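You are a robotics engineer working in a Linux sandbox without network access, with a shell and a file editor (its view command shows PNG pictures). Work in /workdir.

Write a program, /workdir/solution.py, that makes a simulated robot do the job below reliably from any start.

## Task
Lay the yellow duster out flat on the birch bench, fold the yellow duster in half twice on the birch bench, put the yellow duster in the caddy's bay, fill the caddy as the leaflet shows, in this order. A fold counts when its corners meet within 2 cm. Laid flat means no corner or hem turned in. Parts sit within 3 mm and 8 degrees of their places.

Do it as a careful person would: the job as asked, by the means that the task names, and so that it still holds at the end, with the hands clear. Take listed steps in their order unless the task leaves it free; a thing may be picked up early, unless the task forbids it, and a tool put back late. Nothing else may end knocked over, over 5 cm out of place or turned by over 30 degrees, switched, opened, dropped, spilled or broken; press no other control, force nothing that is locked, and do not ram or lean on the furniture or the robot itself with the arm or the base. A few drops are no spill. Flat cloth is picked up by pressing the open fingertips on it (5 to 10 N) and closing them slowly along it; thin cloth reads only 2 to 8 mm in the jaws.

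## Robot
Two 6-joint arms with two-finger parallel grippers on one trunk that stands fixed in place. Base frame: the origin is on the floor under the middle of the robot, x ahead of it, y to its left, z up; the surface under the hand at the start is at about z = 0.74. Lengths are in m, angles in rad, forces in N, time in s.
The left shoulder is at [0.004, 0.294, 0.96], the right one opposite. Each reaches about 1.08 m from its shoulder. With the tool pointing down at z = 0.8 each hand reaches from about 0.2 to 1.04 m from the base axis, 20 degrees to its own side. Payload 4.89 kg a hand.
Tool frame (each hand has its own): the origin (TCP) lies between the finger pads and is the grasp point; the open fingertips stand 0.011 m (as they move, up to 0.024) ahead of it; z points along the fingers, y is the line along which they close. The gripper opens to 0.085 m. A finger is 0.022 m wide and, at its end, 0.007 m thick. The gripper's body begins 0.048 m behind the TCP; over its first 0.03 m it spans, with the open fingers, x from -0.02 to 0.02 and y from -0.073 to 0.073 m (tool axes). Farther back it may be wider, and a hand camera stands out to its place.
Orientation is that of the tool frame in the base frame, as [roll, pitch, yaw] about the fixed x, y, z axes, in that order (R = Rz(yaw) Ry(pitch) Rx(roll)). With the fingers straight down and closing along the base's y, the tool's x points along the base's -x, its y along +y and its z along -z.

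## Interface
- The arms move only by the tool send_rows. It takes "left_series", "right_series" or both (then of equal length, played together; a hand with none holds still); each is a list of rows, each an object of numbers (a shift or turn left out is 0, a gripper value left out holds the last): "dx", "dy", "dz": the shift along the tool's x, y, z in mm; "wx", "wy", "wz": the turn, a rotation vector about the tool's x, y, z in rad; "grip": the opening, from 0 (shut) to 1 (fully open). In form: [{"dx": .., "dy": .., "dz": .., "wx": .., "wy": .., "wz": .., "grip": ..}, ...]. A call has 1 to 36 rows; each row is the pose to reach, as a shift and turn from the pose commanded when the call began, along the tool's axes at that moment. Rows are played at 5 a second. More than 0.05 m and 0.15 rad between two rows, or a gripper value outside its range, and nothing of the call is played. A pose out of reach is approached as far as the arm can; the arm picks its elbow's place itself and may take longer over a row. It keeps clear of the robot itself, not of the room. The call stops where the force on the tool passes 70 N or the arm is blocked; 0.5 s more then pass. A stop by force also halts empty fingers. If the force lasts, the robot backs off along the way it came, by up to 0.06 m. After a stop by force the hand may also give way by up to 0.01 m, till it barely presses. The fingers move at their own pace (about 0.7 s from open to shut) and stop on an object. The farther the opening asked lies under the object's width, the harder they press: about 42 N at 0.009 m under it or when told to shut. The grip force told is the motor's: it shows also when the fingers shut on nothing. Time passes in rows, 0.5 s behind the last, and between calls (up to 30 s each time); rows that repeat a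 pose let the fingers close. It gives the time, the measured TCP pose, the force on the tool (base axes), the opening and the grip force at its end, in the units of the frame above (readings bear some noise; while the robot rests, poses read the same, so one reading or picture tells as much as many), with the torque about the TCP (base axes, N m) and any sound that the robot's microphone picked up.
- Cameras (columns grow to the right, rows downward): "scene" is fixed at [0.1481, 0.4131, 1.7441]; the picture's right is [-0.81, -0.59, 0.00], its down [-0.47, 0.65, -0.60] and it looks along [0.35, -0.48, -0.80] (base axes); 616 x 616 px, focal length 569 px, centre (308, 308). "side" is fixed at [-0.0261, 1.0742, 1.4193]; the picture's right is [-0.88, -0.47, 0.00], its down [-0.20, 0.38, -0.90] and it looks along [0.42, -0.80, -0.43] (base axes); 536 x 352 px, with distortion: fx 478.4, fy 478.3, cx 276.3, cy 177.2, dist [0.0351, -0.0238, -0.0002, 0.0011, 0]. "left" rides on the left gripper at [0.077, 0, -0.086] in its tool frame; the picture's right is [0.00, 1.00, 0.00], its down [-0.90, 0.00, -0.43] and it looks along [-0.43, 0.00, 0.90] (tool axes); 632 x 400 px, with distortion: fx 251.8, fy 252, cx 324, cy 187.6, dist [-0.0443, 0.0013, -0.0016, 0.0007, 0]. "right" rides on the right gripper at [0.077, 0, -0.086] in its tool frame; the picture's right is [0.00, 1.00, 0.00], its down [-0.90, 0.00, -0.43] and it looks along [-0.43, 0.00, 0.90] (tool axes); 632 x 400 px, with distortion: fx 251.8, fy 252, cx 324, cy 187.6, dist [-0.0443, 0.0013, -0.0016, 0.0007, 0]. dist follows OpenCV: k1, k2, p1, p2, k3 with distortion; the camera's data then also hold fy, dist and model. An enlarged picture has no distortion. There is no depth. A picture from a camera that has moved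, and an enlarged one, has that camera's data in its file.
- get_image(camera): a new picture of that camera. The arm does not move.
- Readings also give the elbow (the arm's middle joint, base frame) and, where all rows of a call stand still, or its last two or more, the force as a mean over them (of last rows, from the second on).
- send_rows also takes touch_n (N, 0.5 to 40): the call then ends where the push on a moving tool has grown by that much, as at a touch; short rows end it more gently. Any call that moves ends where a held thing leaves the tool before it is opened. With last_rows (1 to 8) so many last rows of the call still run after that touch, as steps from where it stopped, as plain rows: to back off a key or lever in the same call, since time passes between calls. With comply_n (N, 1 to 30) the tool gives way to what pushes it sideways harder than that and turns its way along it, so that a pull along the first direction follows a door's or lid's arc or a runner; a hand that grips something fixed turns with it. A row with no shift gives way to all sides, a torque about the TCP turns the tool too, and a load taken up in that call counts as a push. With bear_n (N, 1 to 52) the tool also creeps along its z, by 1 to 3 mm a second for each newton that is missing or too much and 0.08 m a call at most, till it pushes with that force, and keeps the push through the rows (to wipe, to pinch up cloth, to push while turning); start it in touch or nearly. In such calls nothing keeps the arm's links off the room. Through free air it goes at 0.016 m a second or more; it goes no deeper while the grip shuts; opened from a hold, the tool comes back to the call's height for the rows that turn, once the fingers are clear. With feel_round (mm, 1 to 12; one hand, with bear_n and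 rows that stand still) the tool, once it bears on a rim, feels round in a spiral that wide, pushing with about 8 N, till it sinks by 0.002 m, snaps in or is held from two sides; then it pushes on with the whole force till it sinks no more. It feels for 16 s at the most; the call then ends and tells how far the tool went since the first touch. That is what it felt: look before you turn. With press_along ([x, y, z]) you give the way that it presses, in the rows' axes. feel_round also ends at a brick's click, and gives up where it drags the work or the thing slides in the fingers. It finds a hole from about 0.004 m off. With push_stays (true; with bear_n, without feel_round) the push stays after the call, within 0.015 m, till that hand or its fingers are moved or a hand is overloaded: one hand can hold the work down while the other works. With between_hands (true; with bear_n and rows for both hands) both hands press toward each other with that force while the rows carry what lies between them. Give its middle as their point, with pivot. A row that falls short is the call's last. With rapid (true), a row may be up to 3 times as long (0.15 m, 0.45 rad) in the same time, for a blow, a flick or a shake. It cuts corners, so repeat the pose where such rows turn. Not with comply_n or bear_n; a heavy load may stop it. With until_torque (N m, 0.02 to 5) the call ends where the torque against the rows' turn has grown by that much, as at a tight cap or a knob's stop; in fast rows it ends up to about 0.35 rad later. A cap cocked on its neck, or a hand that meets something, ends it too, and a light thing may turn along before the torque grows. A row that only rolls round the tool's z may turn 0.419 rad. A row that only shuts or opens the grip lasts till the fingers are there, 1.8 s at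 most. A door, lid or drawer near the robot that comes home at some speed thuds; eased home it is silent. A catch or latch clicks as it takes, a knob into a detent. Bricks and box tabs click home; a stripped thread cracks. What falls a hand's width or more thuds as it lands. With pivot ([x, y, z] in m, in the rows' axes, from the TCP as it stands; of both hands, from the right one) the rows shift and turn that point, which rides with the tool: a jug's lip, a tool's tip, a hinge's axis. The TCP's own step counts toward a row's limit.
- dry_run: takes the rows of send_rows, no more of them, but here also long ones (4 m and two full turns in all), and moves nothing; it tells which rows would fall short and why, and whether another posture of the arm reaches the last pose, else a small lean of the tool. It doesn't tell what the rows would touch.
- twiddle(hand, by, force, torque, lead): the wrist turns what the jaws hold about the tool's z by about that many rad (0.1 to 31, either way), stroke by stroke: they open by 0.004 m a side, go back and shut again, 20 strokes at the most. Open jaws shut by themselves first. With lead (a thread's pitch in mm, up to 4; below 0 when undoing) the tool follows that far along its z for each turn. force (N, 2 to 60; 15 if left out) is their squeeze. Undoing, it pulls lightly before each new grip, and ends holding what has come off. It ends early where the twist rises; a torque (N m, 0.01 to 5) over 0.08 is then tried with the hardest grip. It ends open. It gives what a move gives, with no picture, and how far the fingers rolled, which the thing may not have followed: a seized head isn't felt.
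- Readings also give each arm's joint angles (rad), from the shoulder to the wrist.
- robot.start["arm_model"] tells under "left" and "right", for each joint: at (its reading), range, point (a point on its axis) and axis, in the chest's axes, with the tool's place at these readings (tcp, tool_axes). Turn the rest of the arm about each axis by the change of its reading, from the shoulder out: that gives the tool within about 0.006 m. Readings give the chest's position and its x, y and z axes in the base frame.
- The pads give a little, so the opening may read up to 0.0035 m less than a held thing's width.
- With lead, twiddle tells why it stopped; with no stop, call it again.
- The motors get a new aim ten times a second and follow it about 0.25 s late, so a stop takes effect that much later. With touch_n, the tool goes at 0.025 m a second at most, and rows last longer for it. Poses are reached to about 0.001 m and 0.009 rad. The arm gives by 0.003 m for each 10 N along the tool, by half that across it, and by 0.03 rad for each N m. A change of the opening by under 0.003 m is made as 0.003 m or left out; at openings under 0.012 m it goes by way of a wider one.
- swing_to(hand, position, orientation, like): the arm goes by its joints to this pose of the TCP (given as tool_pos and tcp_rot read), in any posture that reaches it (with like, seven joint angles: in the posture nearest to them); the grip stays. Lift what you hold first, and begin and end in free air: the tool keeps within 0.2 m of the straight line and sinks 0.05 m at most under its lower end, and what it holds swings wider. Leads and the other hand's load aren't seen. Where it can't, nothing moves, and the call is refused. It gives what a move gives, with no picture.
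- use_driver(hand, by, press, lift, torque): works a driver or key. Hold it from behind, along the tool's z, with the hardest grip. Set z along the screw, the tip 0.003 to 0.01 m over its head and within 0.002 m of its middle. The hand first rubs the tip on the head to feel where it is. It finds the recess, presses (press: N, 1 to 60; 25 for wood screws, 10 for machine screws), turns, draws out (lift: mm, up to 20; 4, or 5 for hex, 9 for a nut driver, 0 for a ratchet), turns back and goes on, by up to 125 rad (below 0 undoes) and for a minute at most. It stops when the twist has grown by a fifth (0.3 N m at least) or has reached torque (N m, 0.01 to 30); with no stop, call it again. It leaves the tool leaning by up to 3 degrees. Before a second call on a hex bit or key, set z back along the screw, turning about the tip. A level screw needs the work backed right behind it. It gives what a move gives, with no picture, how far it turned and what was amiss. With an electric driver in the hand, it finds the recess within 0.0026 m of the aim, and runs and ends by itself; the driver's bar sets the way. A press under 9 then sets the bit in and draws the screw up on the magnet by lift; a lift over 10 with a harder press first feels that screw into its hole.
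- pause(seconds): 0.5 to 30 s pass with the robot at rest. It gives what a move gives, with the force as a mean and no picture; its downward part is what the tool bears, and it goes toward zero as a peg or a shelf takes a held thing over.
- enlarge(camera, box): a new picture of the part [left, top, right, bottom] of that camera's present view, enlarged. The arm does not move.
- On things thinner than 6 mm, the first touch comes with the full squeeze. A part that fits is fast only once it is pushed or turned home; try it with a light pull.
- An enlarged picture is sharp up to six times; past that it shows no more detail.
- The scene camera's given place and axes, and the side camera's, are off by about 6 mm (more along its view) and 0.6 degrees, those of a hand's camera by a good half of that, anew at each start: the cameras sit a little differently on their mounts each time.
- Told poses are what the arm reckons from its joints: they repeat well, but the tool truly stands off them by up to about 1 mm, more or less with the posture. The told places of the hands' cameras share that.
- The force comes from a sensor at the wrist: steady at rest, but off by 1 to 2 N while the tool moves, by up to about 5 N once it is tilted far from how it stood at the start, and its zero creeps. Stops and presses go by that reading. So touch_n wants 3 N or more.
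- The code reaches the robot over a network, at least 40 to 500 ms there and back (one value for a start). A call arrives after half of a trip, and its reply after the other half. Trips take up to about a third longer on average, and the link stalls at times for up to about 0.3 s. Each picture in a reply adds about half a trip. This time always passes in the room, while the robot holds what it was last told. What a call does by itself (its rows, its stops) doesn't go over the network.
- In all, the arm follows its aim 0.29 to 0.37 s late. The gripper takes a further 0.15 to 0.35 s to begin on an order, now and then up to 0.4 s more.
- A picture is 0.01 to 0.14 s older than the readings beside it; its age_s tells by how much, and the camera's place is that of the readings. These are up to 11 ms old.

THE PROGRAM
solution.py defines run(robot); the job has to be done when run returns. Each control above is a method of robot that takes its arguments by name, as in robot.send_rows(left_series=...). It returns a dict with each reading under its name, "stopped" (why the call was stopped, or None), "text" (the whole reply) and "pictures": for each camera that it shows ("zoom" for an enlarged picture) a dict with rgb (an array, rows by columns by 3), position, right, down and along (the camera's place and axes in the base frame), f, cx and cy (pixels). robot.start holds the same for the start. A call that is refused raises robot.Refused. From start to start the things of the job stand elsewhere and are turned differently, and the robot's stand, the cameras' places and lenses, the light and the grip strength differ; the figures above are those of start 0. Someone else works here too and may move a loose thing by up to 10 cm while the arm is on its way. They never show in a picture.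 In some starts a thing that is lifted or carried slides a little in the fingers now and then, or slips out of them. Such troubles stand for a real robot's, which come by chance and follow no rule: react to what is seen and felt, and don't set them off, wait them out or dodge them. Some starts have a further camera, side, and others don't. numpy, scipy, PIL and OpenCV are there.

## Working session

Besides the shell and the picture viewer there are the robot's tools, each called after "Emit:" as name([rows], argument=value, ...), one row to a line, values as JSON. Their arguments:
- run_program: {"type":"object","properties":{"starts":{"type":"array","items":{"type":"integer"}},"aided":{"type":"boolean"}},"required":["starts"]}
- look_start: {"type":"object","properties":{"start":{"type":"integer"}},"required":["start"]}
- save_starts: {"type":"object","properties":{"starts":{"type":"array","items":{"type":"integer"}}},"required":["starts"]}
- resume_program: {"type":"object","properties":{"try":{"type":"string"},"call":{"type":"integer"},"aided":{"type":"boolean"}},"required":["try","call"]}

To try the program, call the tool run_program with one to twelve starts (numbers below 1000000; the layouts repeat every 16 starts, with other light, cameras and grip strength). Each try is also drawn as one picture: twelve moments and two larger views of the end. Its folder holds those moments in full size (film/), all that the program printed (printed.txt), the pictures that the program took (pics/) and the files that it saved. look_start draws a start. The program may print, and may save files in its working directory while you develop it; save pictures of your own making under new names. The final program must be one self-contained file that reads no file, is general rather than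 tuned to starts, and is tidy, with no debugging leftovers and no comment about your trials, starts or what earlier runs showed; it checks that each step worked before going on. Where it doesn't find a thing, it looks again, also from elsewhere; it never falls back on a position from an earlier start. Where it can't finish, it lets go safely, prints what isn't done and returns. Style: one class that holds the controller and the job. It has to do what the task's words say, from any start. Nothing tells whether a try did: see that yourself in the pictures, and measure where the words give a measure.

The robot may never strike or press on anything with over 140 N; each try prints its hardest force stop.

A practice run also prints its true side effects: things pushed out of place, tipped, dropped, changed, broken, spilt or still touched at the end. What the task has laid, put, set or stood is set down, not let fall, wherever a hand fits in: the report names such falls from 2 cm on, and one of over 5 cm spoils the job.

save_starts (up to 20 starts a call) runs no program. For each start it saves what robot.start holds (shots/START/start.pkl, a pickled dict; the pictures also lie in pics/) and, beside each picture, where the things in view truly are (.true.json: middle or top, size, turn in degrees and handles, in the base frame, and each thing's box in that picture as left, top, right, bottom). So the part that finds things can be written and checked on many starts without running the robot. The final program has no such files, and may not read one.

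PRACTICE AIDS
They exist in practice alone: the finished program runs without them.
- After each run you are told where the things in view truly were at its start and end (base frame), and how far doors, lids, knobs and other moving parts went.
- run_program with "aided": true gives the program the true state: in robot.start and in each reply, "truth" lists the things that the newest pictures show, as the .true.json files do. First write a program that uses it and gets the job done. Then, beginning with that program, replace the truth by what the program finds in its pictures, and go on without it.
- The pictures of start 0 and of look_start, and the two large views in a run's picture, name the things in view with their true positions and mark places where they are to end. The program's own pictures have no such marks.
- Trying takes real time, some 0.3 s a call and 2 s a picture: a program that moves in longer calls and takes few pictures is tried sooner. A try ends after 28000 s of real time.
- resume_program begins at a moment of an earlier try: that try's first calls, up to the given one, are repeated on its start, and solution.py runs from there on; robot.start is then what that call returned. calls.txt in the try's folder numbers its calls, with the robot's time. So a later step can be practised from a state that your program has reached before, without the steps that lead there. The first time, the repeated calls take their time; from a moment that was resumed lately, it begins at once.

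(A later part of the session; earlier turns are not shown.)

```bash
cd /workdir/dev; cat src/70_fill.py src/90_run.py; cat e12.py e13.py; cat vf.py vc.py vs.py
```

```text
    # ------------------------------------------------------------ finding the parts

    def floor(self, places, reach=0.008):
        """These places, each at the height of what a part would rest on there."""
        tops = [(self.caddy, self.caddy[2], np.add(CADDY_HALF, reach), CADDY_TOP),
                (on_caddy(self.caddy, BAY_MIDDLE), self.caddy[2], np.subtract(BAY_HALF, 0.012), BAY_FLOOR + 0.008)]
        if self.board is not None:
            tops.insert(0, (self.board, self.board[2], np.add(BOARD_HALF, reach), BOARD_TOP))
        heights = BENCH
        for middle, yaw, half, top in tops:
            heights = np.where(np.all(np.abs(turned(places[..., :2] - middle[:2], -yaw)) < half, -1), top, heights)
        return at_height(places, heights)

    def spot_parts(self, views, parts, low, high):
        """Give those of the parts their poses that the views show in a rectangle of the bench; returns the rest."""
        cells = self.floor(plan_grid(np.maximum(low, self.corner), high, 0.003).reshape(-1, 2))
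        hulls = [hull.points for hull in self.blocks.values()]
        hulls += [box_round(part.foot + UP * part.kind.height / 2, (part.kind.radius, part.kind.radius, part.kind.height / 2))
                  for part in self.parts if part.seated]
        for view, points in itertools.product(views, hulls):
            hide(view, points)
        for hull in self.blocks.values():
            cells = cells[hull_gap(cells, hull.equations) > 0.012]
        offers, rest = [], list(parts)
        for kind in (BOTTLE, JAR, BRUSH):
            alike = [part for part in parts if part.kind is kind]
            for foot, axis, fits, edges in search_parts(views, cells, kind, [part.paint for part in alike]) if alike else []:
                offers += [(fit ** 2 * edges, part, foot, axis) for fit, part in zip(fits, alike) if fit * min(edges / 0.33, 1) > 0.5]
        for fit, part, foot, axis in sorted(offers, key=lambda offer: -offer[0]):
            spine = foot + np.linspace(0.2, 0.8, 7)[:, None] * part.kind.height * axis
            if part in rest and all(cylinder_gap(spine, other.foot, other.axis, other.kind.height, other.kind.radius).min() > 0.003
                                    for other in parts if other not in rest):
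                part.foot, part.axis, part.fit = foot, axis, fit
                rest.remove(part)
        return rest

    def find_parts(self, wanted=None):
        """Look for the board and for the parts that aren't in their sockets; farther afield till the wanted one is found."""
        missing = [part for part in self.parts if not part.seated]
        for number, offset in enumerate(((0.2, 0.3), (0.2, 0.62), (0.42, 0.25), (0.2, 0.9))):
            near = self.corner + offset
            slants = turned(np.array([(0.25, -0.3), (-0.2, -0.3), (0.05, 0.15)]), -0.8 * number) + (0.1 * number, 0)
            views = self.look_round("right", at_height(near, BENCH + 0.02), (0.23, 0.27, 0), 0.52, slants)
            if number == 0:
                grid = at_height(plan_grid(near - 0.25, near + 0.3, 0.003), BOARD_TOP)
                board, fit = find_rectangle(views, grid, "board", BOARD_HALF)
                self.board = board if fit > 0.4 else self.board
                for part in missing:
                    part.foot = None
            missing = self.spot_parts(views, missing, near - 0.26, near + 0.28)
            self.parts_log(number)
            if wanted not in missing:
                return True
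        return False

    def inspect(self, part):
        """Measure a part's pose from close by; tells whether it is still where it was seen."""
        kind, middle = part.kind, part.foot + part.axis * part.kind.height / 2
        views = self.look_round("right", middle, (0.06, 0.06, 0.01), 0.28, ((0.3, -0.3), (-0.3, -0.3)))
        if self.spot_parts(views, [part], middle[:2] - 0.02, middle[:2] + 0.02):
            return False
        seen = part.foot + part.axis * kind.height / 2
        if length(seen[:2] - middle[:2]) > 0.014:
            return False
        resting = self.floor(seen, 0) + UP * kind.radius
        if part.axis[2] == 1 and kind is not BRUSH:
            top = part.foot + UP * kind.height
            view, = self.look_round("right", top, (0.04, 0.04, 0), 0.19, [(0, 0)])
            if colour_fits([view], kind, [part.paint], part.foot[None], UP[None])[0, 0] < 0.4:
                return False
            top = sharpen_pose([view], kind, part.foot, UP)[0] + UP * kind.height
            part.foot = centre_of_rings(view, top, kind.rings[-1][1]) - UP * kind.height
        elif abs(part.axis[2]) < 0.15 and length(seen - resting) < 0.004:
            part.axis = at_height(unit(part.axis[:2]), 0)
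            part.foot = resting - part.axis * kind.height / 2
        return True

    # ------------------------------------------------------------ handling the parts

    def crowding(self, poses, opening, but=None):
        """For poses that the right hand comes down to, a cost that grows as it gets near things; infinite if it touches."""
        gaps = np.min([self.gaps("right", raised(poses, rise), opening, but) for rise in (0, 0.015, 0.035)], 0)
        scales = 0.003 + 0.15 * self.balls("right", poses[0], opening)[1]
        return np.where(gaps.min(1) > 0, np.exp(-np.maximum(gaps, 0) / scales).sum(1), np.inf)

    def grasps(self, part, leans=(0.0,)):
        """The poses and openings at which the hand can take a part, the best first.

        What stands is taken along its axis; what lies is taken with the hand leaning toward its top by one of the leans.
        """
        kind, choices = part.kind, []
        if part.axis[2] > 0.9:
            for yaw, higher, lean in itertools.product(np.arange(24) * np.pi / 12, (0, 0.006), (0, -0.2, 0.2, -0.4, 0.4)):
                tip = part.foot + (kind.grip + higher * (kind is not BRUSH)) * part.axis
                choices.append((tip_pose(tip, yaw, lean_along(-part.axis) + lean * way(yaw), 2 * kind.radius),
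                                100 * higher + 10 * abs(lean)))
        else:
            toward, pitch = unit(part.axis[:2]), np.arcsin(part.axis[2])
            for lean, shift, turn, depth in itertools.product(leans, (-0.003, -0.009, 0.003), (0, np.pi), (0.012, 0.004)):
                lean, spot = lean - pitch, part.foot + (kind.grip + shift) * part.axis
                lowest = self.floor(spot, -0.01)[2] + 0.002 + 0.011 * abs(np.sin(lean))
                tip = spot - min(depth, (spot[2] - lowest) / np.cos(lean)) * at_height(np.sin(lean) * toward, np.cos(lean))
                choices.append((tip_pose(tip, heading(toward) + turn, -lean * toward, 2 * kind.radius),
                                3 * abs(lean + pitch - leans[0]) + 50 * abs(shift + 0.003) - 100 * depth))
        poses, costs = map(np.array, zip(*choices))
        poses = self.unwound("right", poses)
        costs = costs + 0.1 * np.abs(poses[:, 3] - self.pan("right", poses))
        costs += sum(8 * (length((poses - pose) * (10, 10, 10, 1, 1, 1)) < 0.35) for pose in part.tried)
        spares = (0.016, 0.009)
        costs = np.array([costs + self.crowding(poses, 2 * kind.radius + spare, part) + 0.02 / spare for spare in spares])
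        order = zip(*np.unravel_index(np.argsort(costs, axis=None), costs.shape))
        return [(poses[k], 2 * kind.radius + spares[n]) for n, k in order if costs[n, k] < np.inf]

    @staticmethod
    def load_of(part, pose):
        """How a part sits in a hand that shuts on it at this pose."""
        axes = axes_of(pose)
        return SimpleNamespace(part=part, foot=(part.foot - pose[:3]) @ axes * (1, 0, 1), axis=unit(part.axis @ axes * (1, 0, 1)),
                               taken=pose, back=part.axis if part.axis[2] > 0.9 else UP)

    def placings(self, load, feet, yaws, upright=True):
        """The poses that have a load's foot at each of these places, with each of these yaws, upright or lying."""
        lean = np.arctan2(-load.axis[0], -load.axis[2])
        lean = lean if upright else lean - np.sign(lean) * np.pi / 2
        poses = np.array([pose_of(foot, yaw, lean * way(yaw)) for foot in feet for yaw in yaws])
        poses[:, :3] -= axes_of(poses) @ load.foot
        return self.unwound("right", poses)

    def free_placing(self, load, upright):
        """The pose that stands a load on a free spot of the bench, or lays it there ready to be stood up; or None."""
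        part, kind = load.part, load.part.kind
        spots = at_height(plan_grid(self.corner + 0.08, self.corner + (0.5, 1.0), 0.03).reshape(-1, 2), BENCH + 0.005)
        spots = spots[self.room_gap(spots, part) > (0.04 if upright else kind.height + 0.02)]
        spots = spots[np.argsort(length(spots - load.taken[:3]))[:60]] + UP * (kind.radius * (not upright) - 0.005)
        poses = self.placings(load, spots, np.arange(12) * np.pi / 6, upright)
        costs = (self.crowding(poses, 2 * kind.radius + 0.016, part) + 10 * length(poses[:, :2] - load.taken[:2])
                 + 0.5 * np.abs(poses[:, 3] - load.taken[3]))
        tops = axes_of(poses) @ load.axis
        tips = poses[:, :3] + axes_of(poses) @ load.foot + (kind.grip - 0.003) * tops
        nexts = [tip_pose(tip, heading(top) * (not upright), -0.85 * top[:2], 2 * kind.radius) for tip, top in zip(tips, tops)]
        costs += self.crowding(self.unwound("right", nexts), 2 * kind.radius + 0.016, part) - 2 * tops[:, 0]
        return poses[np.argmin(costs)] if costs.min() < np.inf else None

    def holds_load(self):
        return self.load is not None and self.width("right") > 0.004

    def lower(self, pose, speed):
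        """Bring the right hand gently to a pose; tells whether it touched something."""
        self.aim["right"] = self.measured("right")
        return bool(self.move({"right": pose}, speed, touch_n=5))

    def take(self, part, pose, opening):
        """Come down on a part, grip it and lift it off."""
        load, kind = self.load_of(part, pose), part.kind
        rise = (kind.height - kind.grip if part.axis[2] > 0.9 else 2 * kind.radius + kind.height * part.axis[2]) + 0.012
        part.tried.append(pose)
        self.travel({"right": raised(pose, rise, load.back)}, opening)
        if not self.lower(pose, 0.025) and length(self.measured("right")[:3] - pose[:3]) < 0.003:
            self.set_grip(["right"], [0, 0])
            self.st("right", "gripped")
            if abs(self.width("right") - 2 * kind.radius + 0.001) < 0.004:
                self.load, part.foot = self.load_of(part, self.measured("right")), None
                return self.move({"right": raised(pose, 0.04 if kind is BRUSH else 0.012, load.back)}, 0.06)
        self.st("right", "missed")
        self.release(opening, rise, load.back)
        raise RuntimeError("the hand missed a part")

    def release(self, opening, rise, back=UP):
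        self.set_grip(["right"], [opening] * 2)
        self.load = None
        self.move({"right": raised(self.aim["right"], rise, back)}, 0.1)

    def set_down(self, pose, back=UP, rise=0.015):
        """Carry the load to a pose, lower it till it touches and let it go."""
        load, kind = self.load, self.load.part.kind
        self.travel({"right": raised(pose, rise, back)})
        self.lower(raised(pose, -0.006, back), 0.012)
        self.st("right", "set down")
        pose = self.measured("right")
        axis = axes_of(pose) @ load.axis
        load.part.foot, load.part.axis = pose[:3] + axes_of(pose) @ load.foot, UP if axis[2] > 0.98 else axis
        self.release(2 * kind.radius + 0.012, kind.height - kind.grip + 0.02, back)

    def turn_up(self, part):
        """Stand a lying part on the bench; where the hand can't lean far enough for that, lay it somewhere better."""
        for leans, upright in (((0.85, 0.7, 1.0, 1.1, 0.6), True), ((0.0, 0.3, -0.3, 0.55, -0.55), False)):
            for pose, opening in self.grasps(part, leans)[:12:2]:
                goal = self.free_placing(self.load_of(part, pose), upright)
                if goal is not None:
                    self.log("turn up", upright, pose, goal)
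                    self.take(part, pose, opening)
                    return self.set_down(goal)
        raise RuntimeError("a part lies where the hand can't take it")

    def socket_pose(self, load):
        """The best pose that has a load in its socket, or None."""
        part, turns = load.part, np.arange(24) * np.pi / 12
        poses = self.placings(load, [on_caddy(self.caddy, part.socket, SOCKET_FLOOR)], self.caddy[2] + turns)
        held, self.load = self.load, None
        costs = (self.crowding(poses, 2 * part.kind.radius + 0.012, part) + np.abs(np.sin(turns))
                 + 0.3 * np.abs(poses[:, 3] - self.pan("right", poses)))
        self.load = held
        return poses[np.argmin(costs)] if costs.min() < np.inf else None

    def insert(self, part):
        """Take a part and put it in its socket."""
        leans = (0.85, 0.7, 1.0, 0.6)
        grasp = next((grasp for grasp in self.grasps(part, leans) if self.socket_pose(self.load_of(part, grasp[0])) is not None), None)
        if grasp is None:
            raise RuntimeError("there is no room for the hand at a part or its socket")
        self.take(part, *grasp)
        depth = CADDY_TOP - SOCKET_FLOOR
        for rise in (0.02, 0.02, 0.07, 0.02, 0.12, 0.02):
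            goal = self.socket_pose(self.load)
            self.travel({"right": raised(goal, depth + rise)})
            sighting = self.sight_caddy(self.look("right", on_caddy(self.caddy, DOT_PLACES * 1.1 + (0, 0.01))))
            self.log("hover", rise, sighting and sighting[1], self.caddy)
            if sighting and rise < 0.05 and length((self.socket_pose(self.load) - goal)[:3]) < 0.008:
                break
        else:
            raise RuntimeError("the socket isn't to be seen")
        goal = self.socket_pose(self.load)
        self.aim["right"] = self.measured("right")
        self.move({"right": raised(goal, depth + 0.006)}, 0.05)
        self.st("right", "over")
        self.lower(raised(goal, -0.005), 0.012)
        self.st("right", "in %s" % ((self.measured("right") - goal)[:3] * 1000))
        for sunk, options in ((0.002, {}), (depth - 0.008, {"feel_round": 4}), (0.002, {})):
            if self.measured("right")[2] > goal[2] + sunk and self.holds_load():
                self.set_grip(["right"], [0] * 14, bear_n=11, press_along=(-UP @ axes_of(goal)).tolist(), **options)
                self.st("right", "felt %s %s" % (options, (self.measured("right") - goal)[:3] * 1000))
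        if self.measured("right")[2] > goal[2] + depth / 2 or not self.holds_load():
            self.move({"right": raised(goal, depth + 0.02)}, 0.05)
            raise RuntimeError("a part doesn't go into its socket")
        self.release(2 * part.kind.radius + 0.01, part.kind.height - part.kind.grip + 0.02)
        part.seated = True
        self.put_caddy(self.caddy)
        self.check_sockets()

    def check_sockets(self):
        """Look at the caddy, and strike off the parts that don't stand in their sockets."""
        seated = [part for part in self.parts if part.seated]
        slants = turned(np.array([(0.15, 0.35), (-0.15, -0.35)]), self.caddy[2])
        views = self.look_round("right", on_caddy(self.caddy, (0, -0.1)), (0.11, 0.11, 0.02), 0.32, slants)
        if not any([self.sight_caddy(view) for view in views]):
            self.log("caddy unseen")
        self.log("sockets", np.array([colour_fits(views, part.kind, [part.paint], part.foot[None], UP[None], 0.022)[0, 0] for part in seated]).round(2),
                 np.array([length(sharpen_pose(views, part.kind, part.foot, UP)[0] - part.foot) * 1000 for part in seated]).round(1))

    def put_back(self):
        """Leave the right hand empty and clear of things, with its load back where it came from."""
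        self.move({"right": raised(self.aim["right"], 0.015)}, 0.05)
        if self.holds_load():
            self.set_down(self.load.taken, self.load.back, 0.04)
        self.load = None

    def seat(self, part):
        """Get a part into its socket, from wherever and however it is; tells whether that worked."""
        for _ in range(9):
            try:
                if part.foot is None and not self.find_parts(part):
                    return False
                found = self.inspect(part)
                self.part_log(part, found)
                if not found:
                    part.foot = None
                elif part.axis[2] < 0.9 and part.kind is not BRUSH:
                    self.turn_up(part)
                else:
                    self.insert(part)
                    if part.seated:
                        return True
            except RuntimeError as trouble:
                self.log("TROUBLE", trouble)
                self.put_back()
                part.foot = None
        return False


def run(robot):
    CaddyJob(robot).run()
def snap(j,tag,hands=HANDS):
    for h in hands:
        cv2.imwrite('snap%03d_%s_%s.jpg'%(j.robot.n,tag,h[0]),j.robot.get_image(camera=h)['pictures'][h]['rgb'][...,::-1])
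def run(robot):
    j=shot_dev(robot,10); v=pop_variant(); j.log('VARIANT',v)
    global PINCH
    def C(): return np.array(j.robot.thing('duster')['own_corners'])
    def see(tag): j.tag=tag; d=j.see_duster(); j.cl(tag); return d
    try:
        j.set_grip(['left'],[OPEN]); j.face('left',at_height(j.duster,BENCH),.46); j.look('left'); j.cl()
        for n,lay in enumerate(v.split(';')):
            far,w,*P=map(float,lay.split()); PINCH=w; c=C()[:,:2]; drag=0 if far else np.pi
            holds=[]
            for (k,o,s),(a,b,turn) in zip(((2,1,3),(1,2,0)) if far else ((3,0,2),(0,3,1)),(P[:3],P[3:])):
                hem,side=unit(c[o]-c[k]),unit(c[s]-c[k]); holds.append([(c[k]+a*side+b*hem,heading(side*np.cos(turn)+hem*np.sin(turn)),0)])
            mid=np.array([.485,.3]); L=0.275-.015; end=at_height(mid+(L-0.1375)*way(drag),BENCH+.006)
            plan=j.plan_carry(holds,[(end,drag,.5*np.pi,0),(end,drag,1.5*np.pi,0)],L+.012,L+.03,slack=.015); hands=HANDS
            j.pinch(plan.pinches); j.log('lift',j.move(plan.lift,.14)); j.stretch(plan)
            j.move(j.hands_at(plan,j.laying(plan,plan.gap)[1:]),.12); snap(j,'laid')
            shifts={}
            for hand,side in zip(HANDS,(1,-1)):
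                outward=np.array([way(plan.drag),side*way(plan.line)]); shifts[hand]=(PINCH/2*np.abs(outward@axes_of(j.aim[hand])[:2,1])+0.004)@outward
            if P[2]: j.set_grip(HANDS,[.03]*3)
            else: j.stroke(shifts,(0,w+.008),5)
            snap(j,'open'); j.move({h:raised(j.aim[h],.07) for h in HANDS},.1)
            see('it%d'%n)
    except Exception as e:
        import traceback; j.log('ERR',traceback.format_exc())
def snap(j,tag,hands=HANDS):
    for h in hands:
        cv2.imwrite('snap%03d_%s_%s.jpg'%(j.robot.n,tag,h[0]),j.robot.get_image(camera=h)['pictures'][h]['rgb'][...,::-1])
def state(j): return ' '.join('%s z%.1f F%.1f w%.1f'%(h[0],(j.measured(h)[2]+tip_reach(j.width(h))*axes_of(j.measured(h))[2,2]-BENCH)*1000,j.force(h)[2],j.width(h)*1000) for h in HANDS)
def close(j,v,w):
    H=HANDS; out=[]
    if v=='cur': j.stroke(dict.fromkeys(H,0*UP),(w,0),7); return out
    F={'b12':12,'b4':4,'p12':12,'b20':20}.get(v,7)
    G=[*np.linspace(w,0,9)[1:],0]
    if v=='steps':
        for a,b in zip(np.linspace(w,0,5),np.linspace(w,0,5)[1:]):
            j.set_grip(H,[a]*(8 if a==w else 4)+[(a+b)/2,b],bear_n=F); out.append(state(j))
    elif v in('p7','p12','fast'):
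        j.set_grip(H,[w]*8,bear_n=F); out.append(state(j))
        G=[w,w]+([0,0,0] if v=='fast' else G)
        j.play({h:[raised(j.aim[h],(tip_reach(g)-tip_reach(w))-F*0.0003*j.give) for g in G] for h in H},G)
    elif v=='twist':
        G=[w]*8+G; j.play({h:[j.aim[h]+np.array([0,0,0,.4*(1-g/w),0,0]) for g in G] for h in H},G,bear_n=F)
    else: j.set_grip(H,[w]*8+G,bear_n=F)
    return out
def run(robot):
    j=Dev(robot,'023_start104',83); j.give=1
    def C(): return np.array(j.robot.thing('duster')['own_corners'])
    try:
        V=['cur','b7','b12','b4','steps','p7','fast','w70','twist','lean']
        for rep,f in enumerate((.5,.3,.7)):
            for n,v in enumerate(V):
                if n%5==0:
                    j.face('left',at_height(j.duster,BENCH),.46); j.look('left'); j.cl(); c=C()[:,:2]
                    far=(c[0]-c[1]); L=c[1]+f*far; R=c[2]+f*far; u=unit(R-L)
                w=.07 if v=='w70' else .05; ln=.3 if v=='lean' else 0; d=np.array([n%5*.006-.012,0])
                P={'left':tip_pose(at_height(L+d+.014*u,BENCH+.005),heading(u),ln*u,w),'right':tip_pose(at_height(R+d-.014*u,BENCH+.005),heading(-u),-ln*u,w)}
                P={h:j.unwound(h,p) for h,p in P.items()}
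                if n%5==0: j.travel({h:raised(p,.03) for h,p in P.items()},w)
                else: j.move({h:raised(p,.015) for h,p in P.items()},grip=w)
                j.move(P,.08); out=close(j,v,w); s=state(j); low=dict(j.aim)
                j.move({h:raised(j.aim[h],.035) for h in HANDS},.1); j.log(v,'|'.join(out),'=>',s,' lifted',j.width('left'),j.width('right'))
                if rep==0: snap(j,v)
                j.move({h:raised(low[h],.002) for h in HANDS},.1); j.stroke(dict.fromkeys(HANDS,0*UP),(0,w+.012),5); j.move({h:raised(j.aim[h],.02) for h in HANDS},.1)
    except Exception as e:
        import traceback; j.log('ERR',traceback.format_exc())
from vc import *
# vf.py COLS run[:tag]... : first (top) view rectified and one slanted zoom of each state
ims=[];lab=[]
for a in sys.argv[2:]:
    d=glob.glob('/workdir/runs/%s*'%a.split(':')[0])[0].split('/')[-1]
    for tag,W,note in states(d):
        if ':' in a and tag not in a.split(':')[1:]: continue
        im,o=draw(W,note); ims.append(im[:380,:380]); lab.append(f'{d} {tag} {o}')
        for v in (W[-4],W[-2]):
            ims.append(cv2.resize(bgr(v),(600,380))); lab.append('')
rows=[np.hstack(ims[i:i+3]) for i in range(0,len(ims),3)]
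show(rows,int(sys.argv[1]),lab[::3])
from dv import *
import os
def states(d):
    V=views(d); out=[]
    for v in V: v.__dict__.update(vars(mounted(v,v.mount)))
    for tag in sorted({v.tag for v in V if v.tag[:2] in('it','fo')},key=lambda t:[v.tag for v in V].index(t)):
        W=[v for v in V if v.tag==tag]; f=W[-1].file.replace('view','note')
        out.append((tag,W,pickle.load(open(f,'rb')) if os.path.exists(f) else None))
    return out
def draw(W,note,half=0.19,hems=False):
    t=thing(W[0],'duster'); c=np.array(t['centre'][:2]); g=plan_grid(c-half,c+half,0.001)
    v=W[0]; im=bgr(sample(v.rgb,project(v,at_height(g,0.742))))[::-1,::-1].copy()
    P=lambda p:tuple(np.round((c+half-np.array(p[:2]))*1000-1).astype(int)[::-1])
    try:
        D=trace_duster(W[-4:],g,0.74); o,s=D.outline,D.thickness; im=bgr(sample(W[1].rgb,project(W[1],at_height(g,0.742))))[::-1,::-1].copy() if 0 else im
        for p,e in zip(o,s): cv2.circle(im,P(p),1,(0,255,0) if e<0.0025 else (255,255,0) if e<0.0045 else (255,0,0) if e<0.0085 else (0,0,255),-1)
        if hems: note=dict(hem=find_hems(D)[0][1],pinches={})
    except Exception as e: print(e)
    for k,p in enumerate(t['own_corners']):
        cv2.circle(im,P(p),5,(255,255,255) if p[2]<0.744 else (255,0,255),1); cv2.putText(im,str(k),tuple(np.array(P(p))+6),0,0.45,(255,255,255),1)
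    if note:
        if 'hem' in note: cv2.line(im,P(note['hem'][0][0]),P(note['hem'][1][0]),(0,0,0),1)
        for h,p in note['pinches'].items():
            q=p[:3]+0.022*axes_of(p)[:,2]; y=axes_of(p)[:,1]*0.02; cv2.line(im,P(q-y),P(q+y),(0,0,0),3); cv2.putText(im,h[0],P(q),0,0.5,(0,255,255),1)
    return im,t['lies_open']
if __name__=='__main__':
    ims=[];lab=[]
    for d in sys.argv[2:]:
        last=None
        for tag,W,note in states(d):
            t=thing(W[0],'duster')
            if not t: continue
            last=t['own_corners']
            im,o=draw(W,note); ims.append(im); lab.append(f'{d} {tag} {o}')
    show(ims,int(sys.argv[1]),lab)
from dv import *
# vs.py COLS run... : snaps
ims=[];lab=[]
pat=sys.argv[2]
for d in sys.argv[3:]:
    for f in sorted(glob.glob(f'/workdir/runs/{d}*/snap{pat}.jpg')):
        im=cv2.imread(f)
        if f[-5] in 'lr' and 'full' not in f: im=im[70:330,120:530]
        ims.append(cv2.resize(im,(410,260))); lab.append(d[:3]+' '+f.split('snap')[1][:-4])
show(ims,int(sys.argv[1]),lab)
```

```bash
cd /workdir/dev; ls ../runs | tr '\n' ' '; cat dv.py; timeout 500 python3 vc.py 6 023_start96 023_start97 023_start98
```

```text
002_start4 003_start3 004_start3 005_start0 005_start1 005_start10 005_start2 005_start4 005_start7 006_start0 006_start3 006_start7 007_start0 007_start1 007_start10 007_start13 007_start15 007_start2 007_start4 007_start7 008_start0 008_start10 008_start13 008_start3 008_start4 008_start5 009_start10 010_start10 011_start16 011_start17 011_start18 011_start19 011_start21 011_start23 011_start24 011_start25 011_start27 011_start30 012_start16 012_start17 012_start19 012_start23 013_start16 013_start17 013_start19 013_start23 014_start16 015_start18 015_start21 015_start23 015_start24 015_start27 015_start28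 016_start16 016_start17 016_start19 016_start20 016_start21 016_start24 016_start26 016_start29 017_start10 018_start10 019_start10 020_start10 021_start10 022_start10 023_start100 023_start101 023_start104 023_start106 023_start109 023_start110 023_start111 023_start96 023_start97 023_start99 024_start104 from lib import *
import pickle,glob,sys,json,time
sys.path.append('/workdir'); from mont import mont
np.set_printoptions(precision=4,suppress=True,linewidth=200)
def lv(f,mount=np.zeros(6)):
    d=pickle.load(open(f,'rb')); d['rgb']=cv2.imdecode(d['rgb'],1); d['file']=f
    v=SimpleNamespace(**d)
    return v if mount is None else mounted(v,mount)
def views(d,tag=None,mount=None):
    V=[lv(f,mount) for f in sorted(glob.glob(f'/workdir/runs/{d}/view*.pkl'))]
    return [v for v in V if tag is None or v.tag==tag]
def bgr(v): return np.ascontiguousarray((v.rgb if hasattr(v,'rgb') else v)[...,::-1])
def thing(v,n):
    t=[t for t in v.truth if n in t['name']]; return t[0] if t else None
def show(ims,cols,labels=None,out='a',maxw=1900):
    w=max(i.shape[1] for i in ims); mont(ims,cols,f'/workdir/v/{out}.png',min(1,maxw/cols/w),labels)
```

```bash
cd /workdir/dev; timeout 550 python3 vc.py 6 023_start96 023_start97 023_start99
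```

```text
(no output)
```

View /workdir/v/a.png

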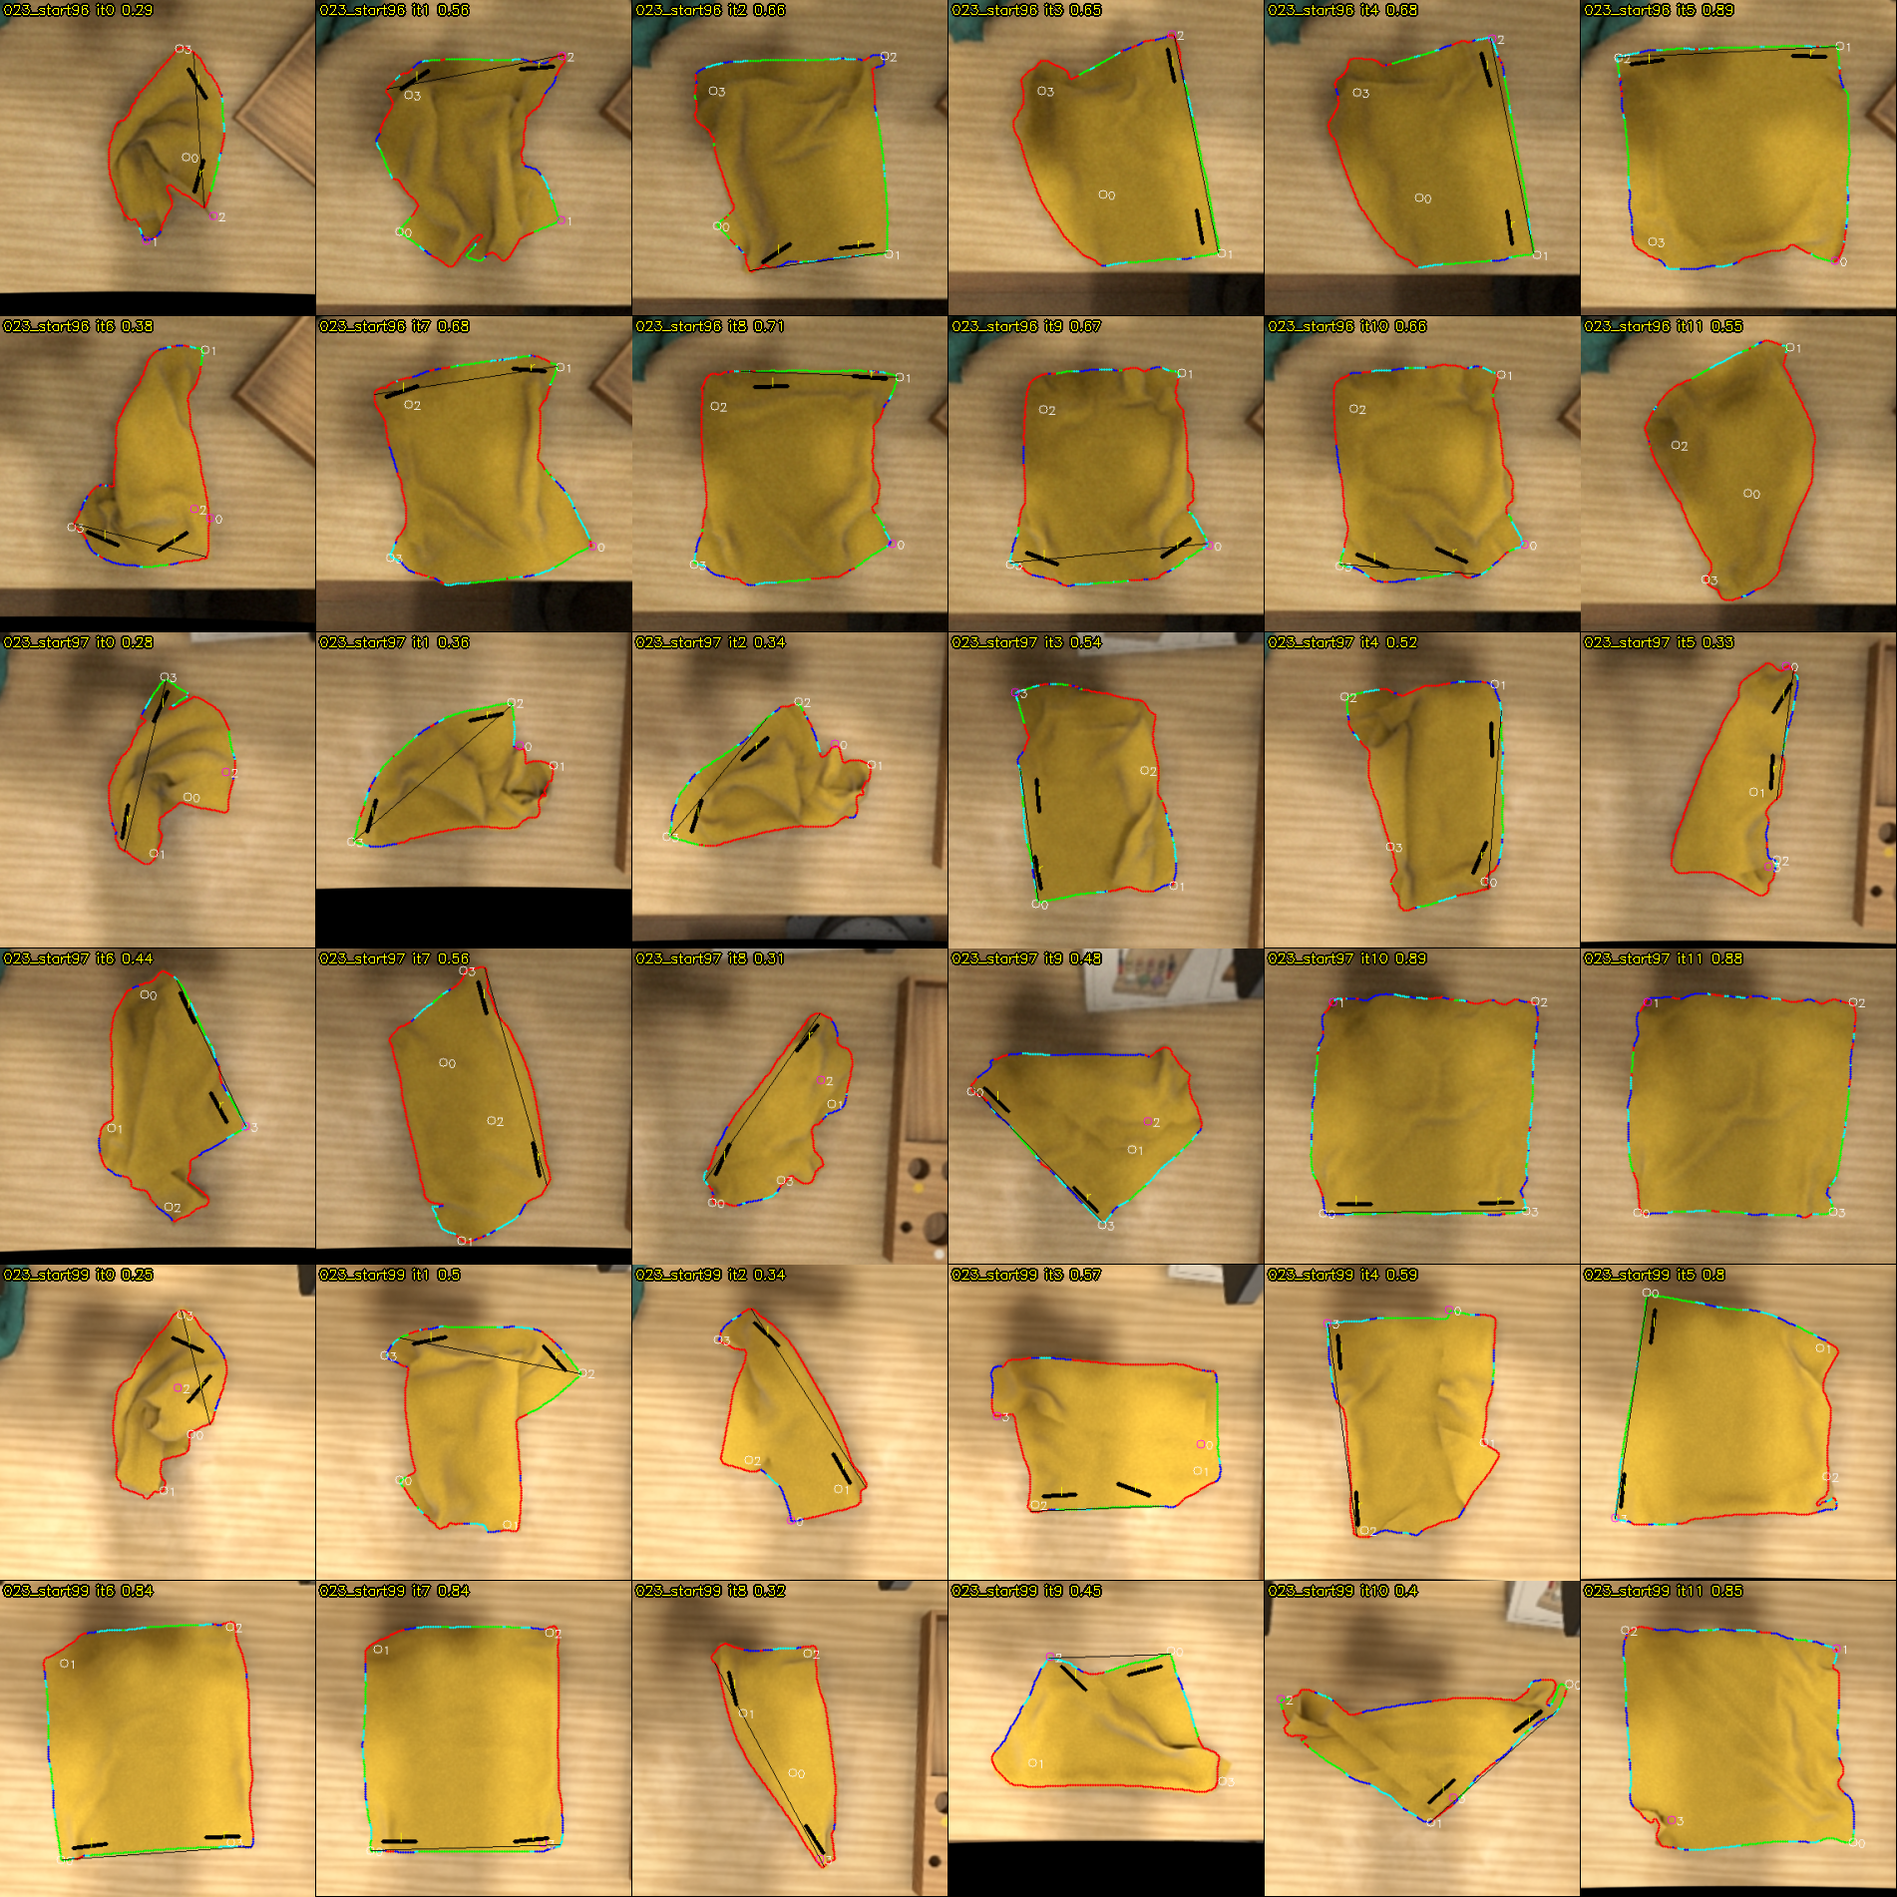

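```bash
cd /workdir/dev; head -40 ../runs/023_start99/log.txt | cut -c1-220; ls ../shots; ls -la --time-style=full-iso ../runs/023_start99 | awk '{print $7,$9}' | sort | sed -n '1,4p;20p;40p;60p;80p;100p'; cat ed.py t12.py t17.py
```

```text
[16 32] cal left [ 0.5755 -0.0307  4.6783] [-0.0049  0.0003 -0.0007  0.0041  0.0064  0.0009] 0.00012224309493877227 [8, 7, 8]
[23 55] cal right [ 0.5755 -0.0298  4.6802] [-0.0023  0.0007  0.0011  0.0025 -0.0034  0.0006] 7.570763472094236e-05 [8, 8, 8]
[29 68] parts 0 [ 0.575 -0.271  0.   ] pine 0.33 e-1.0,-0.1,0.0 t0/0 | cher 0.61 e-0.3,0.2,-1.6 t89/90 | maho 0.47 e-1.1,0.4,0.0 t0/0 | waln 0.52 e-0.1,-0.2,-0.3 t91/90 | ebon 0.57 e-1.5,0.7,-0.0 t84/90 | whit 0.48 e-0.9
[29 68] room [ 0.37 -0.57] [ 0.5755 -0.0298  4.6802] ['leaflet', 'shirt'] B
[41 95] SHAPE it0 stage 0 area 0.242 rect [0.115 0.218] sides [0.215 0.046 0.19  0.083] diag [0.191 0.231] h98 0.050 TRUE open 0.25 half 0.095 quarter 0.213 top 0.792 cz 0.776 bay 0
[41 95] hem 0.046 [[0.6343713905056296, 0.27436758734544203], [0.7708978234027554, 0.3093265323488163]] 2.7939125826049382
[41 95] plan cost 2.7939125826049382 splay {'left': 0.25, 'right': 0.25} first 0.2566463675959888 line 1.5707963267948961 drag -1.1102230246251565e-16 [0.7496 0.2775 0.746 ]
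[44 116] pinched [0.0088, 0.0065]
[46 123] stretch 0.06531627193771145 0.2953162719377113 0.059786538498874026 [-0.2 -2.2 -0.3] [ 1.   2.5 -0.5]
[47 124] hang True [0.002, 0.002]
[62 160] SHAPE it1 stage 0 area 0.482 rect [0.234 0.248] sides [0.205 0.119 0.227 0.2  ] diag [0.26 0.27] h98 0.037 TRUE open 0.50 half 0.204 quarter 0.256 top 0.776 cz 0.743 bay 0
[62 160] hem 0.237 [[0.7010790437487309, 0.1345053820809423], [0.7437266009679835, 0.35238583140423585]] -0.2159227092106809
[62 160] plan cost -0.2159227092106809 splay {'left': 0, 'right': 0.25} first 1.4266877315004245 line 1.5707963267948966 drag -1.1102230246251565e-16 [0.7206 0.2775 0.746 ]
[65 181] pinched [0.0073, 0.0073]
[66 183]    ! send_rows ['stopped in row 4 (right hand): the held thing left the tool; the commanded pose is now the measured one']
[66 183] hang False [0.002, 0.0]
[81 226] SHAPE it2 stage 0 area 0.321 rect [0.145 0.27 ] sides [0.048 0.243 0.099 0.253] diag [0.255 0.26 ] h98 0.045 TRUE open 0.34 half 0.150 quarter 0.235 top 0.772 cz 0.744 bay 0
[81 226] hem 0.077 [[0.5202681036773859, 0.2306508151798833], [0.7350971633750161, 0.3692006996296207]] 0.1356559697842724
[81 226] plan cost 0.1356559697842724 splay {'left': 0, 'right': 0.25} first 0.5425164778735343 line 1.5707963267948963 drag -1.1102230246251565e-16 [0.7181 0.2775 0.746 ]
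[84 246] pinched [0.0067, 0.0055]
[86 253] stretch 0.15578036732902875 0.2757803673290289 0.1763702679409728 [-0.4 -2.   0. ] [ 0.9  2.2 -0.3]
[87 254] hang True [0.0027, 0.0015]
[102 292] SHAPE it3 stage 0 area 0.546 rect [0.187 0.273] sides [0.266 0.178 0.229 0.13 ] diag [0.302 0.278] h98 0.024 TRUE open 0.57 half 0.117 quarter 0.251 top 0.770 cz 0.748 bay 0
[102 292] hem 0.202 [[0.5546572633171114, 0.34768493977726844], [0.5609776852535518, 0.18849466292062236]] 1.2812868663561514
[102 292] plan cost 1.2812868663561514 splay {'left': 0, 'right': 0.6} first 1.7153248471723128 line 1.570796326794896 drag 3.141592653589793 [0.4569 0.2775 0.746 ]
[105 313] pinched [0.0025, 0.0013]
[107 319] stretch 0.09 0.18999999999999995 0.0943989240866674 [ 0.2 -1.7 -0.5] [ 1.5  2.8 -0.5]
[108 320] hang True [0.0025, 0.0013]
[123 361] SHAPE it4 stage 0 area 0.572 rect [0.204 0.265] sides [0.2   0.257 0.129 0.241] diag [0.28  0.311] h98 0.020 TRUE open 0.59 half 0.179 quarter 0.285 top 0.762 cz 0.748 bay 0
[123 361] hem 0.192 [[0.6919033025139012, 0.3874893204701909], [0.4359307312961869, 0.35180045440981633]] 0.4150838032781781
[123 361] plan cost 0.4150838032781781 splay {'left': 0, 'right': 0.45} first 0.14537731040400645 line 1.5707963267948966 drag 3.141592653589793 [0.4621 0.2775 0.746 ]
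[126 381] pinched [0.0092, 0.0053]
[128 389] stretch 0.16088868569875445 0.2108886856987545 0.18439839043251552 [ 0.4 -2.3  0.1] [ 1.1  2.5 -0.8]
[129 391] hang True [0.0088, 0.002]
[144 432] SHAPE it5 stage 0 area 0.768 rect [0.265 0.277] sides [0.271 0.266 0.192 0.237] diag [0.337 0.342] h98 0.033 TRUE open 0.80 half 0.260 quarter 0.321 top 0.767 cz 0.744 bay 0
[144 432] hem 0.444 [[0.718089171469471, 0.3751569727974607], [0.45028124571525624, 0.4137781602744202]] 0.590833624854376
[144 432] plan cost 0.590833624854376 splay {'left': 0, 'right': 0.45} first -0.14979333178652804 line 1.5707963267948963 drag 3.141592653589793 [0.4549 0.2775 0.746 ]
[147 455] pinched [0.0065, 0.0055]
[149 464] stretch 0.17075715165144592 0.21075715165144596 0.19863507726426552 [ 0.3 -1.1  0.1] [ 0.6  2.9 -0.4]
[150 466] hang True [0.0015, 0.0015]
0
1
10
11
12
13
14
15
2
3
4
5
6
7
8
9
 
00:00:00.000000000 calls.txt
00:00:00.000000000 film.png
18:17:11.905283947 solution.py
18:18:20.142927704 view014.pkl
18:24:20.702038356 view032.pkl
18:33:26.638068269 view049.pkl
18:40:33.748186962 view066.pkl
18:51:06.095176592 view083.pkl
def sub(f,a,b,n=1):
    p='/workdir/dev/'+(f if f.startswith(('dev','e')) else 'src/'+f); s=open(p).read(); assert a in s,(f,a); assert n==0 or s.count(a)==n,(f,a,s.count(a)); open(p,'w').write(s.replace(a,b))
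def between(f,a,b,new):
    p='/workdir/dev/'+(f if f.startswith(('dev','e')) else 'src/'+f); s=open(p).read(); i=s.index(a); j=s.index(b,i+1) if b else len(s); open(p,'w').write(s[:i]+new+s[j:])
from dv import *
exec(open('devlib.py').read())
class R:
    Refused=Exception
    def __init__(s,k):
        s.start=pickle.load(open(f'/workdir/shots/{k%16}/start.pkl','rb')); T={}
        for f in glob.glob(f'/workdir/shots/{k%16}/pics/*.true.json'):
            J=json.load(open(f)); J=J if isinstance(J,list) else [v for v in J.values() if isinstance(v,list)][0]
            for t in J: T[t['name']]=t
        s.start['truth']=list(T.values())
def fake(mid,yaw,a,b):
    c=mid+turned(np.array([(-a,-b),(a,-b),(a,b),(-a,b)])/2,yaw)
    o=np.vstack([np.linspace(p,q,int(length(q-p)/STRIDE),endpoint=False) for p,q in zip(c,np.roll(c,-1,0))])
    return SimpleNamespace(outline=o,thickness=np.full(len(o),.002))
if __name__=='__main__':
  for k in map(int,sys.argv[1:]):
    j=Dev(R(k)); j.log=lambda *a:0
    try: j.true_room()
    except Exception as e: print(k,'no truth',e); continue
    j.aim={h:j.parked(h) for h in HANDS}; out=[]; got=[]
    def carry(p,*a): got.append(p); j.spine=p.drag; out.append('c%.1f l%d d%d s%s'%(p.cost,np.degrees(p.line),np.degrees(wrap(p.drag)),list(p.splays.values())))
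    j.carry=carry
    mid,cost,yaw=min([(*j.lane(0.14,y),y) for y in np.arange(-.45,.46,.15)],key=lambda l:l[1]+.5*abs(l[2]))
    def T(f,*a):
        t=time.time()
        try: f(*a)
        except RuntimeError as e: out.append('FAIL')
        out[-1]+=' t%.0f'%(time.time()-t)
    T(j.spread,fake(mid,yaw,.28,.28),0); T(j.fold,fake(mid,yaw,.28,.28),0,0); p=got[-1]
    T(j.fold,fake(p.end[:2]-.058*way(p.drag),p.drag,.14,.28),0,1); p=got[-1]
    for v in 'ABC':
        j.spine=p.drag; T(j.stow,fake(p.end[:2]-.058*way(p.drag),p.drag,.14,.14),0,v)
    print(k,'lane',(mid-j.corner).round(2),'gap %.3f %.2f'%(0.05-(cost-2*length(mid-j.shoulder["right"][:2]))/40,yaw),'|',' | '.join(out))
from vc import *
exec(open('devlib.py').read())
def at(d,tag):
    W=[w for t,w,n in states(d) if t==tag][0]
    R=SimpleNamespace(start=pickle.load(open(f'/workdir/runs/{d}/start.pkl','rb')),Refused=Exception)
    j=Dev(R); j.log=lambda *a:0; j.note=lambda **k:0; j.restore(W[-1].state); j.aim={'left':W[-1].pose,'right':j.parked('right')}
    c=j.duster; g=plan_grid(c-.22,c+.22,.001)
    return j,trace_duster(W[-4:],g,BENCH),W
if __name__=='__main__':
  for d,tag,f in (('023_start109','it0',0),('023_start111','it3',0),('023_start110','it7',0),('023_start104','it6',1)):
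    j,D,W=at(d,tag); got=[]; j.carry=lambda p,*a:got.append(p)
    j.fold(D,0,1) if f else j.spread(D,0)
    p=got[0]; rows=j.rows_through(p.lift,.14,p.pinches); print(d,p.first,p.splays,p.gap,p.pinches)
    for i in range(0,len(rows['left']),1):
        (a,ar,_),(b,br,_)=j.balls('left',rows['left'][i],.005),j.balls('right',rows['right'][i],.005)
        G=length(a[0][:,None]-b[0])-ar[:,None]-br; n=len(ar)-37; k=np.unravel_index(G.argmin(),G.shape)
        print(' %d:%.0f(%d,%d) arms %.0f'%(i+1,G.min()*1000,k[0]-n,k[1]-n,G[n:,n:].min()*1000),end='')
        if i>10: break
    print()
```

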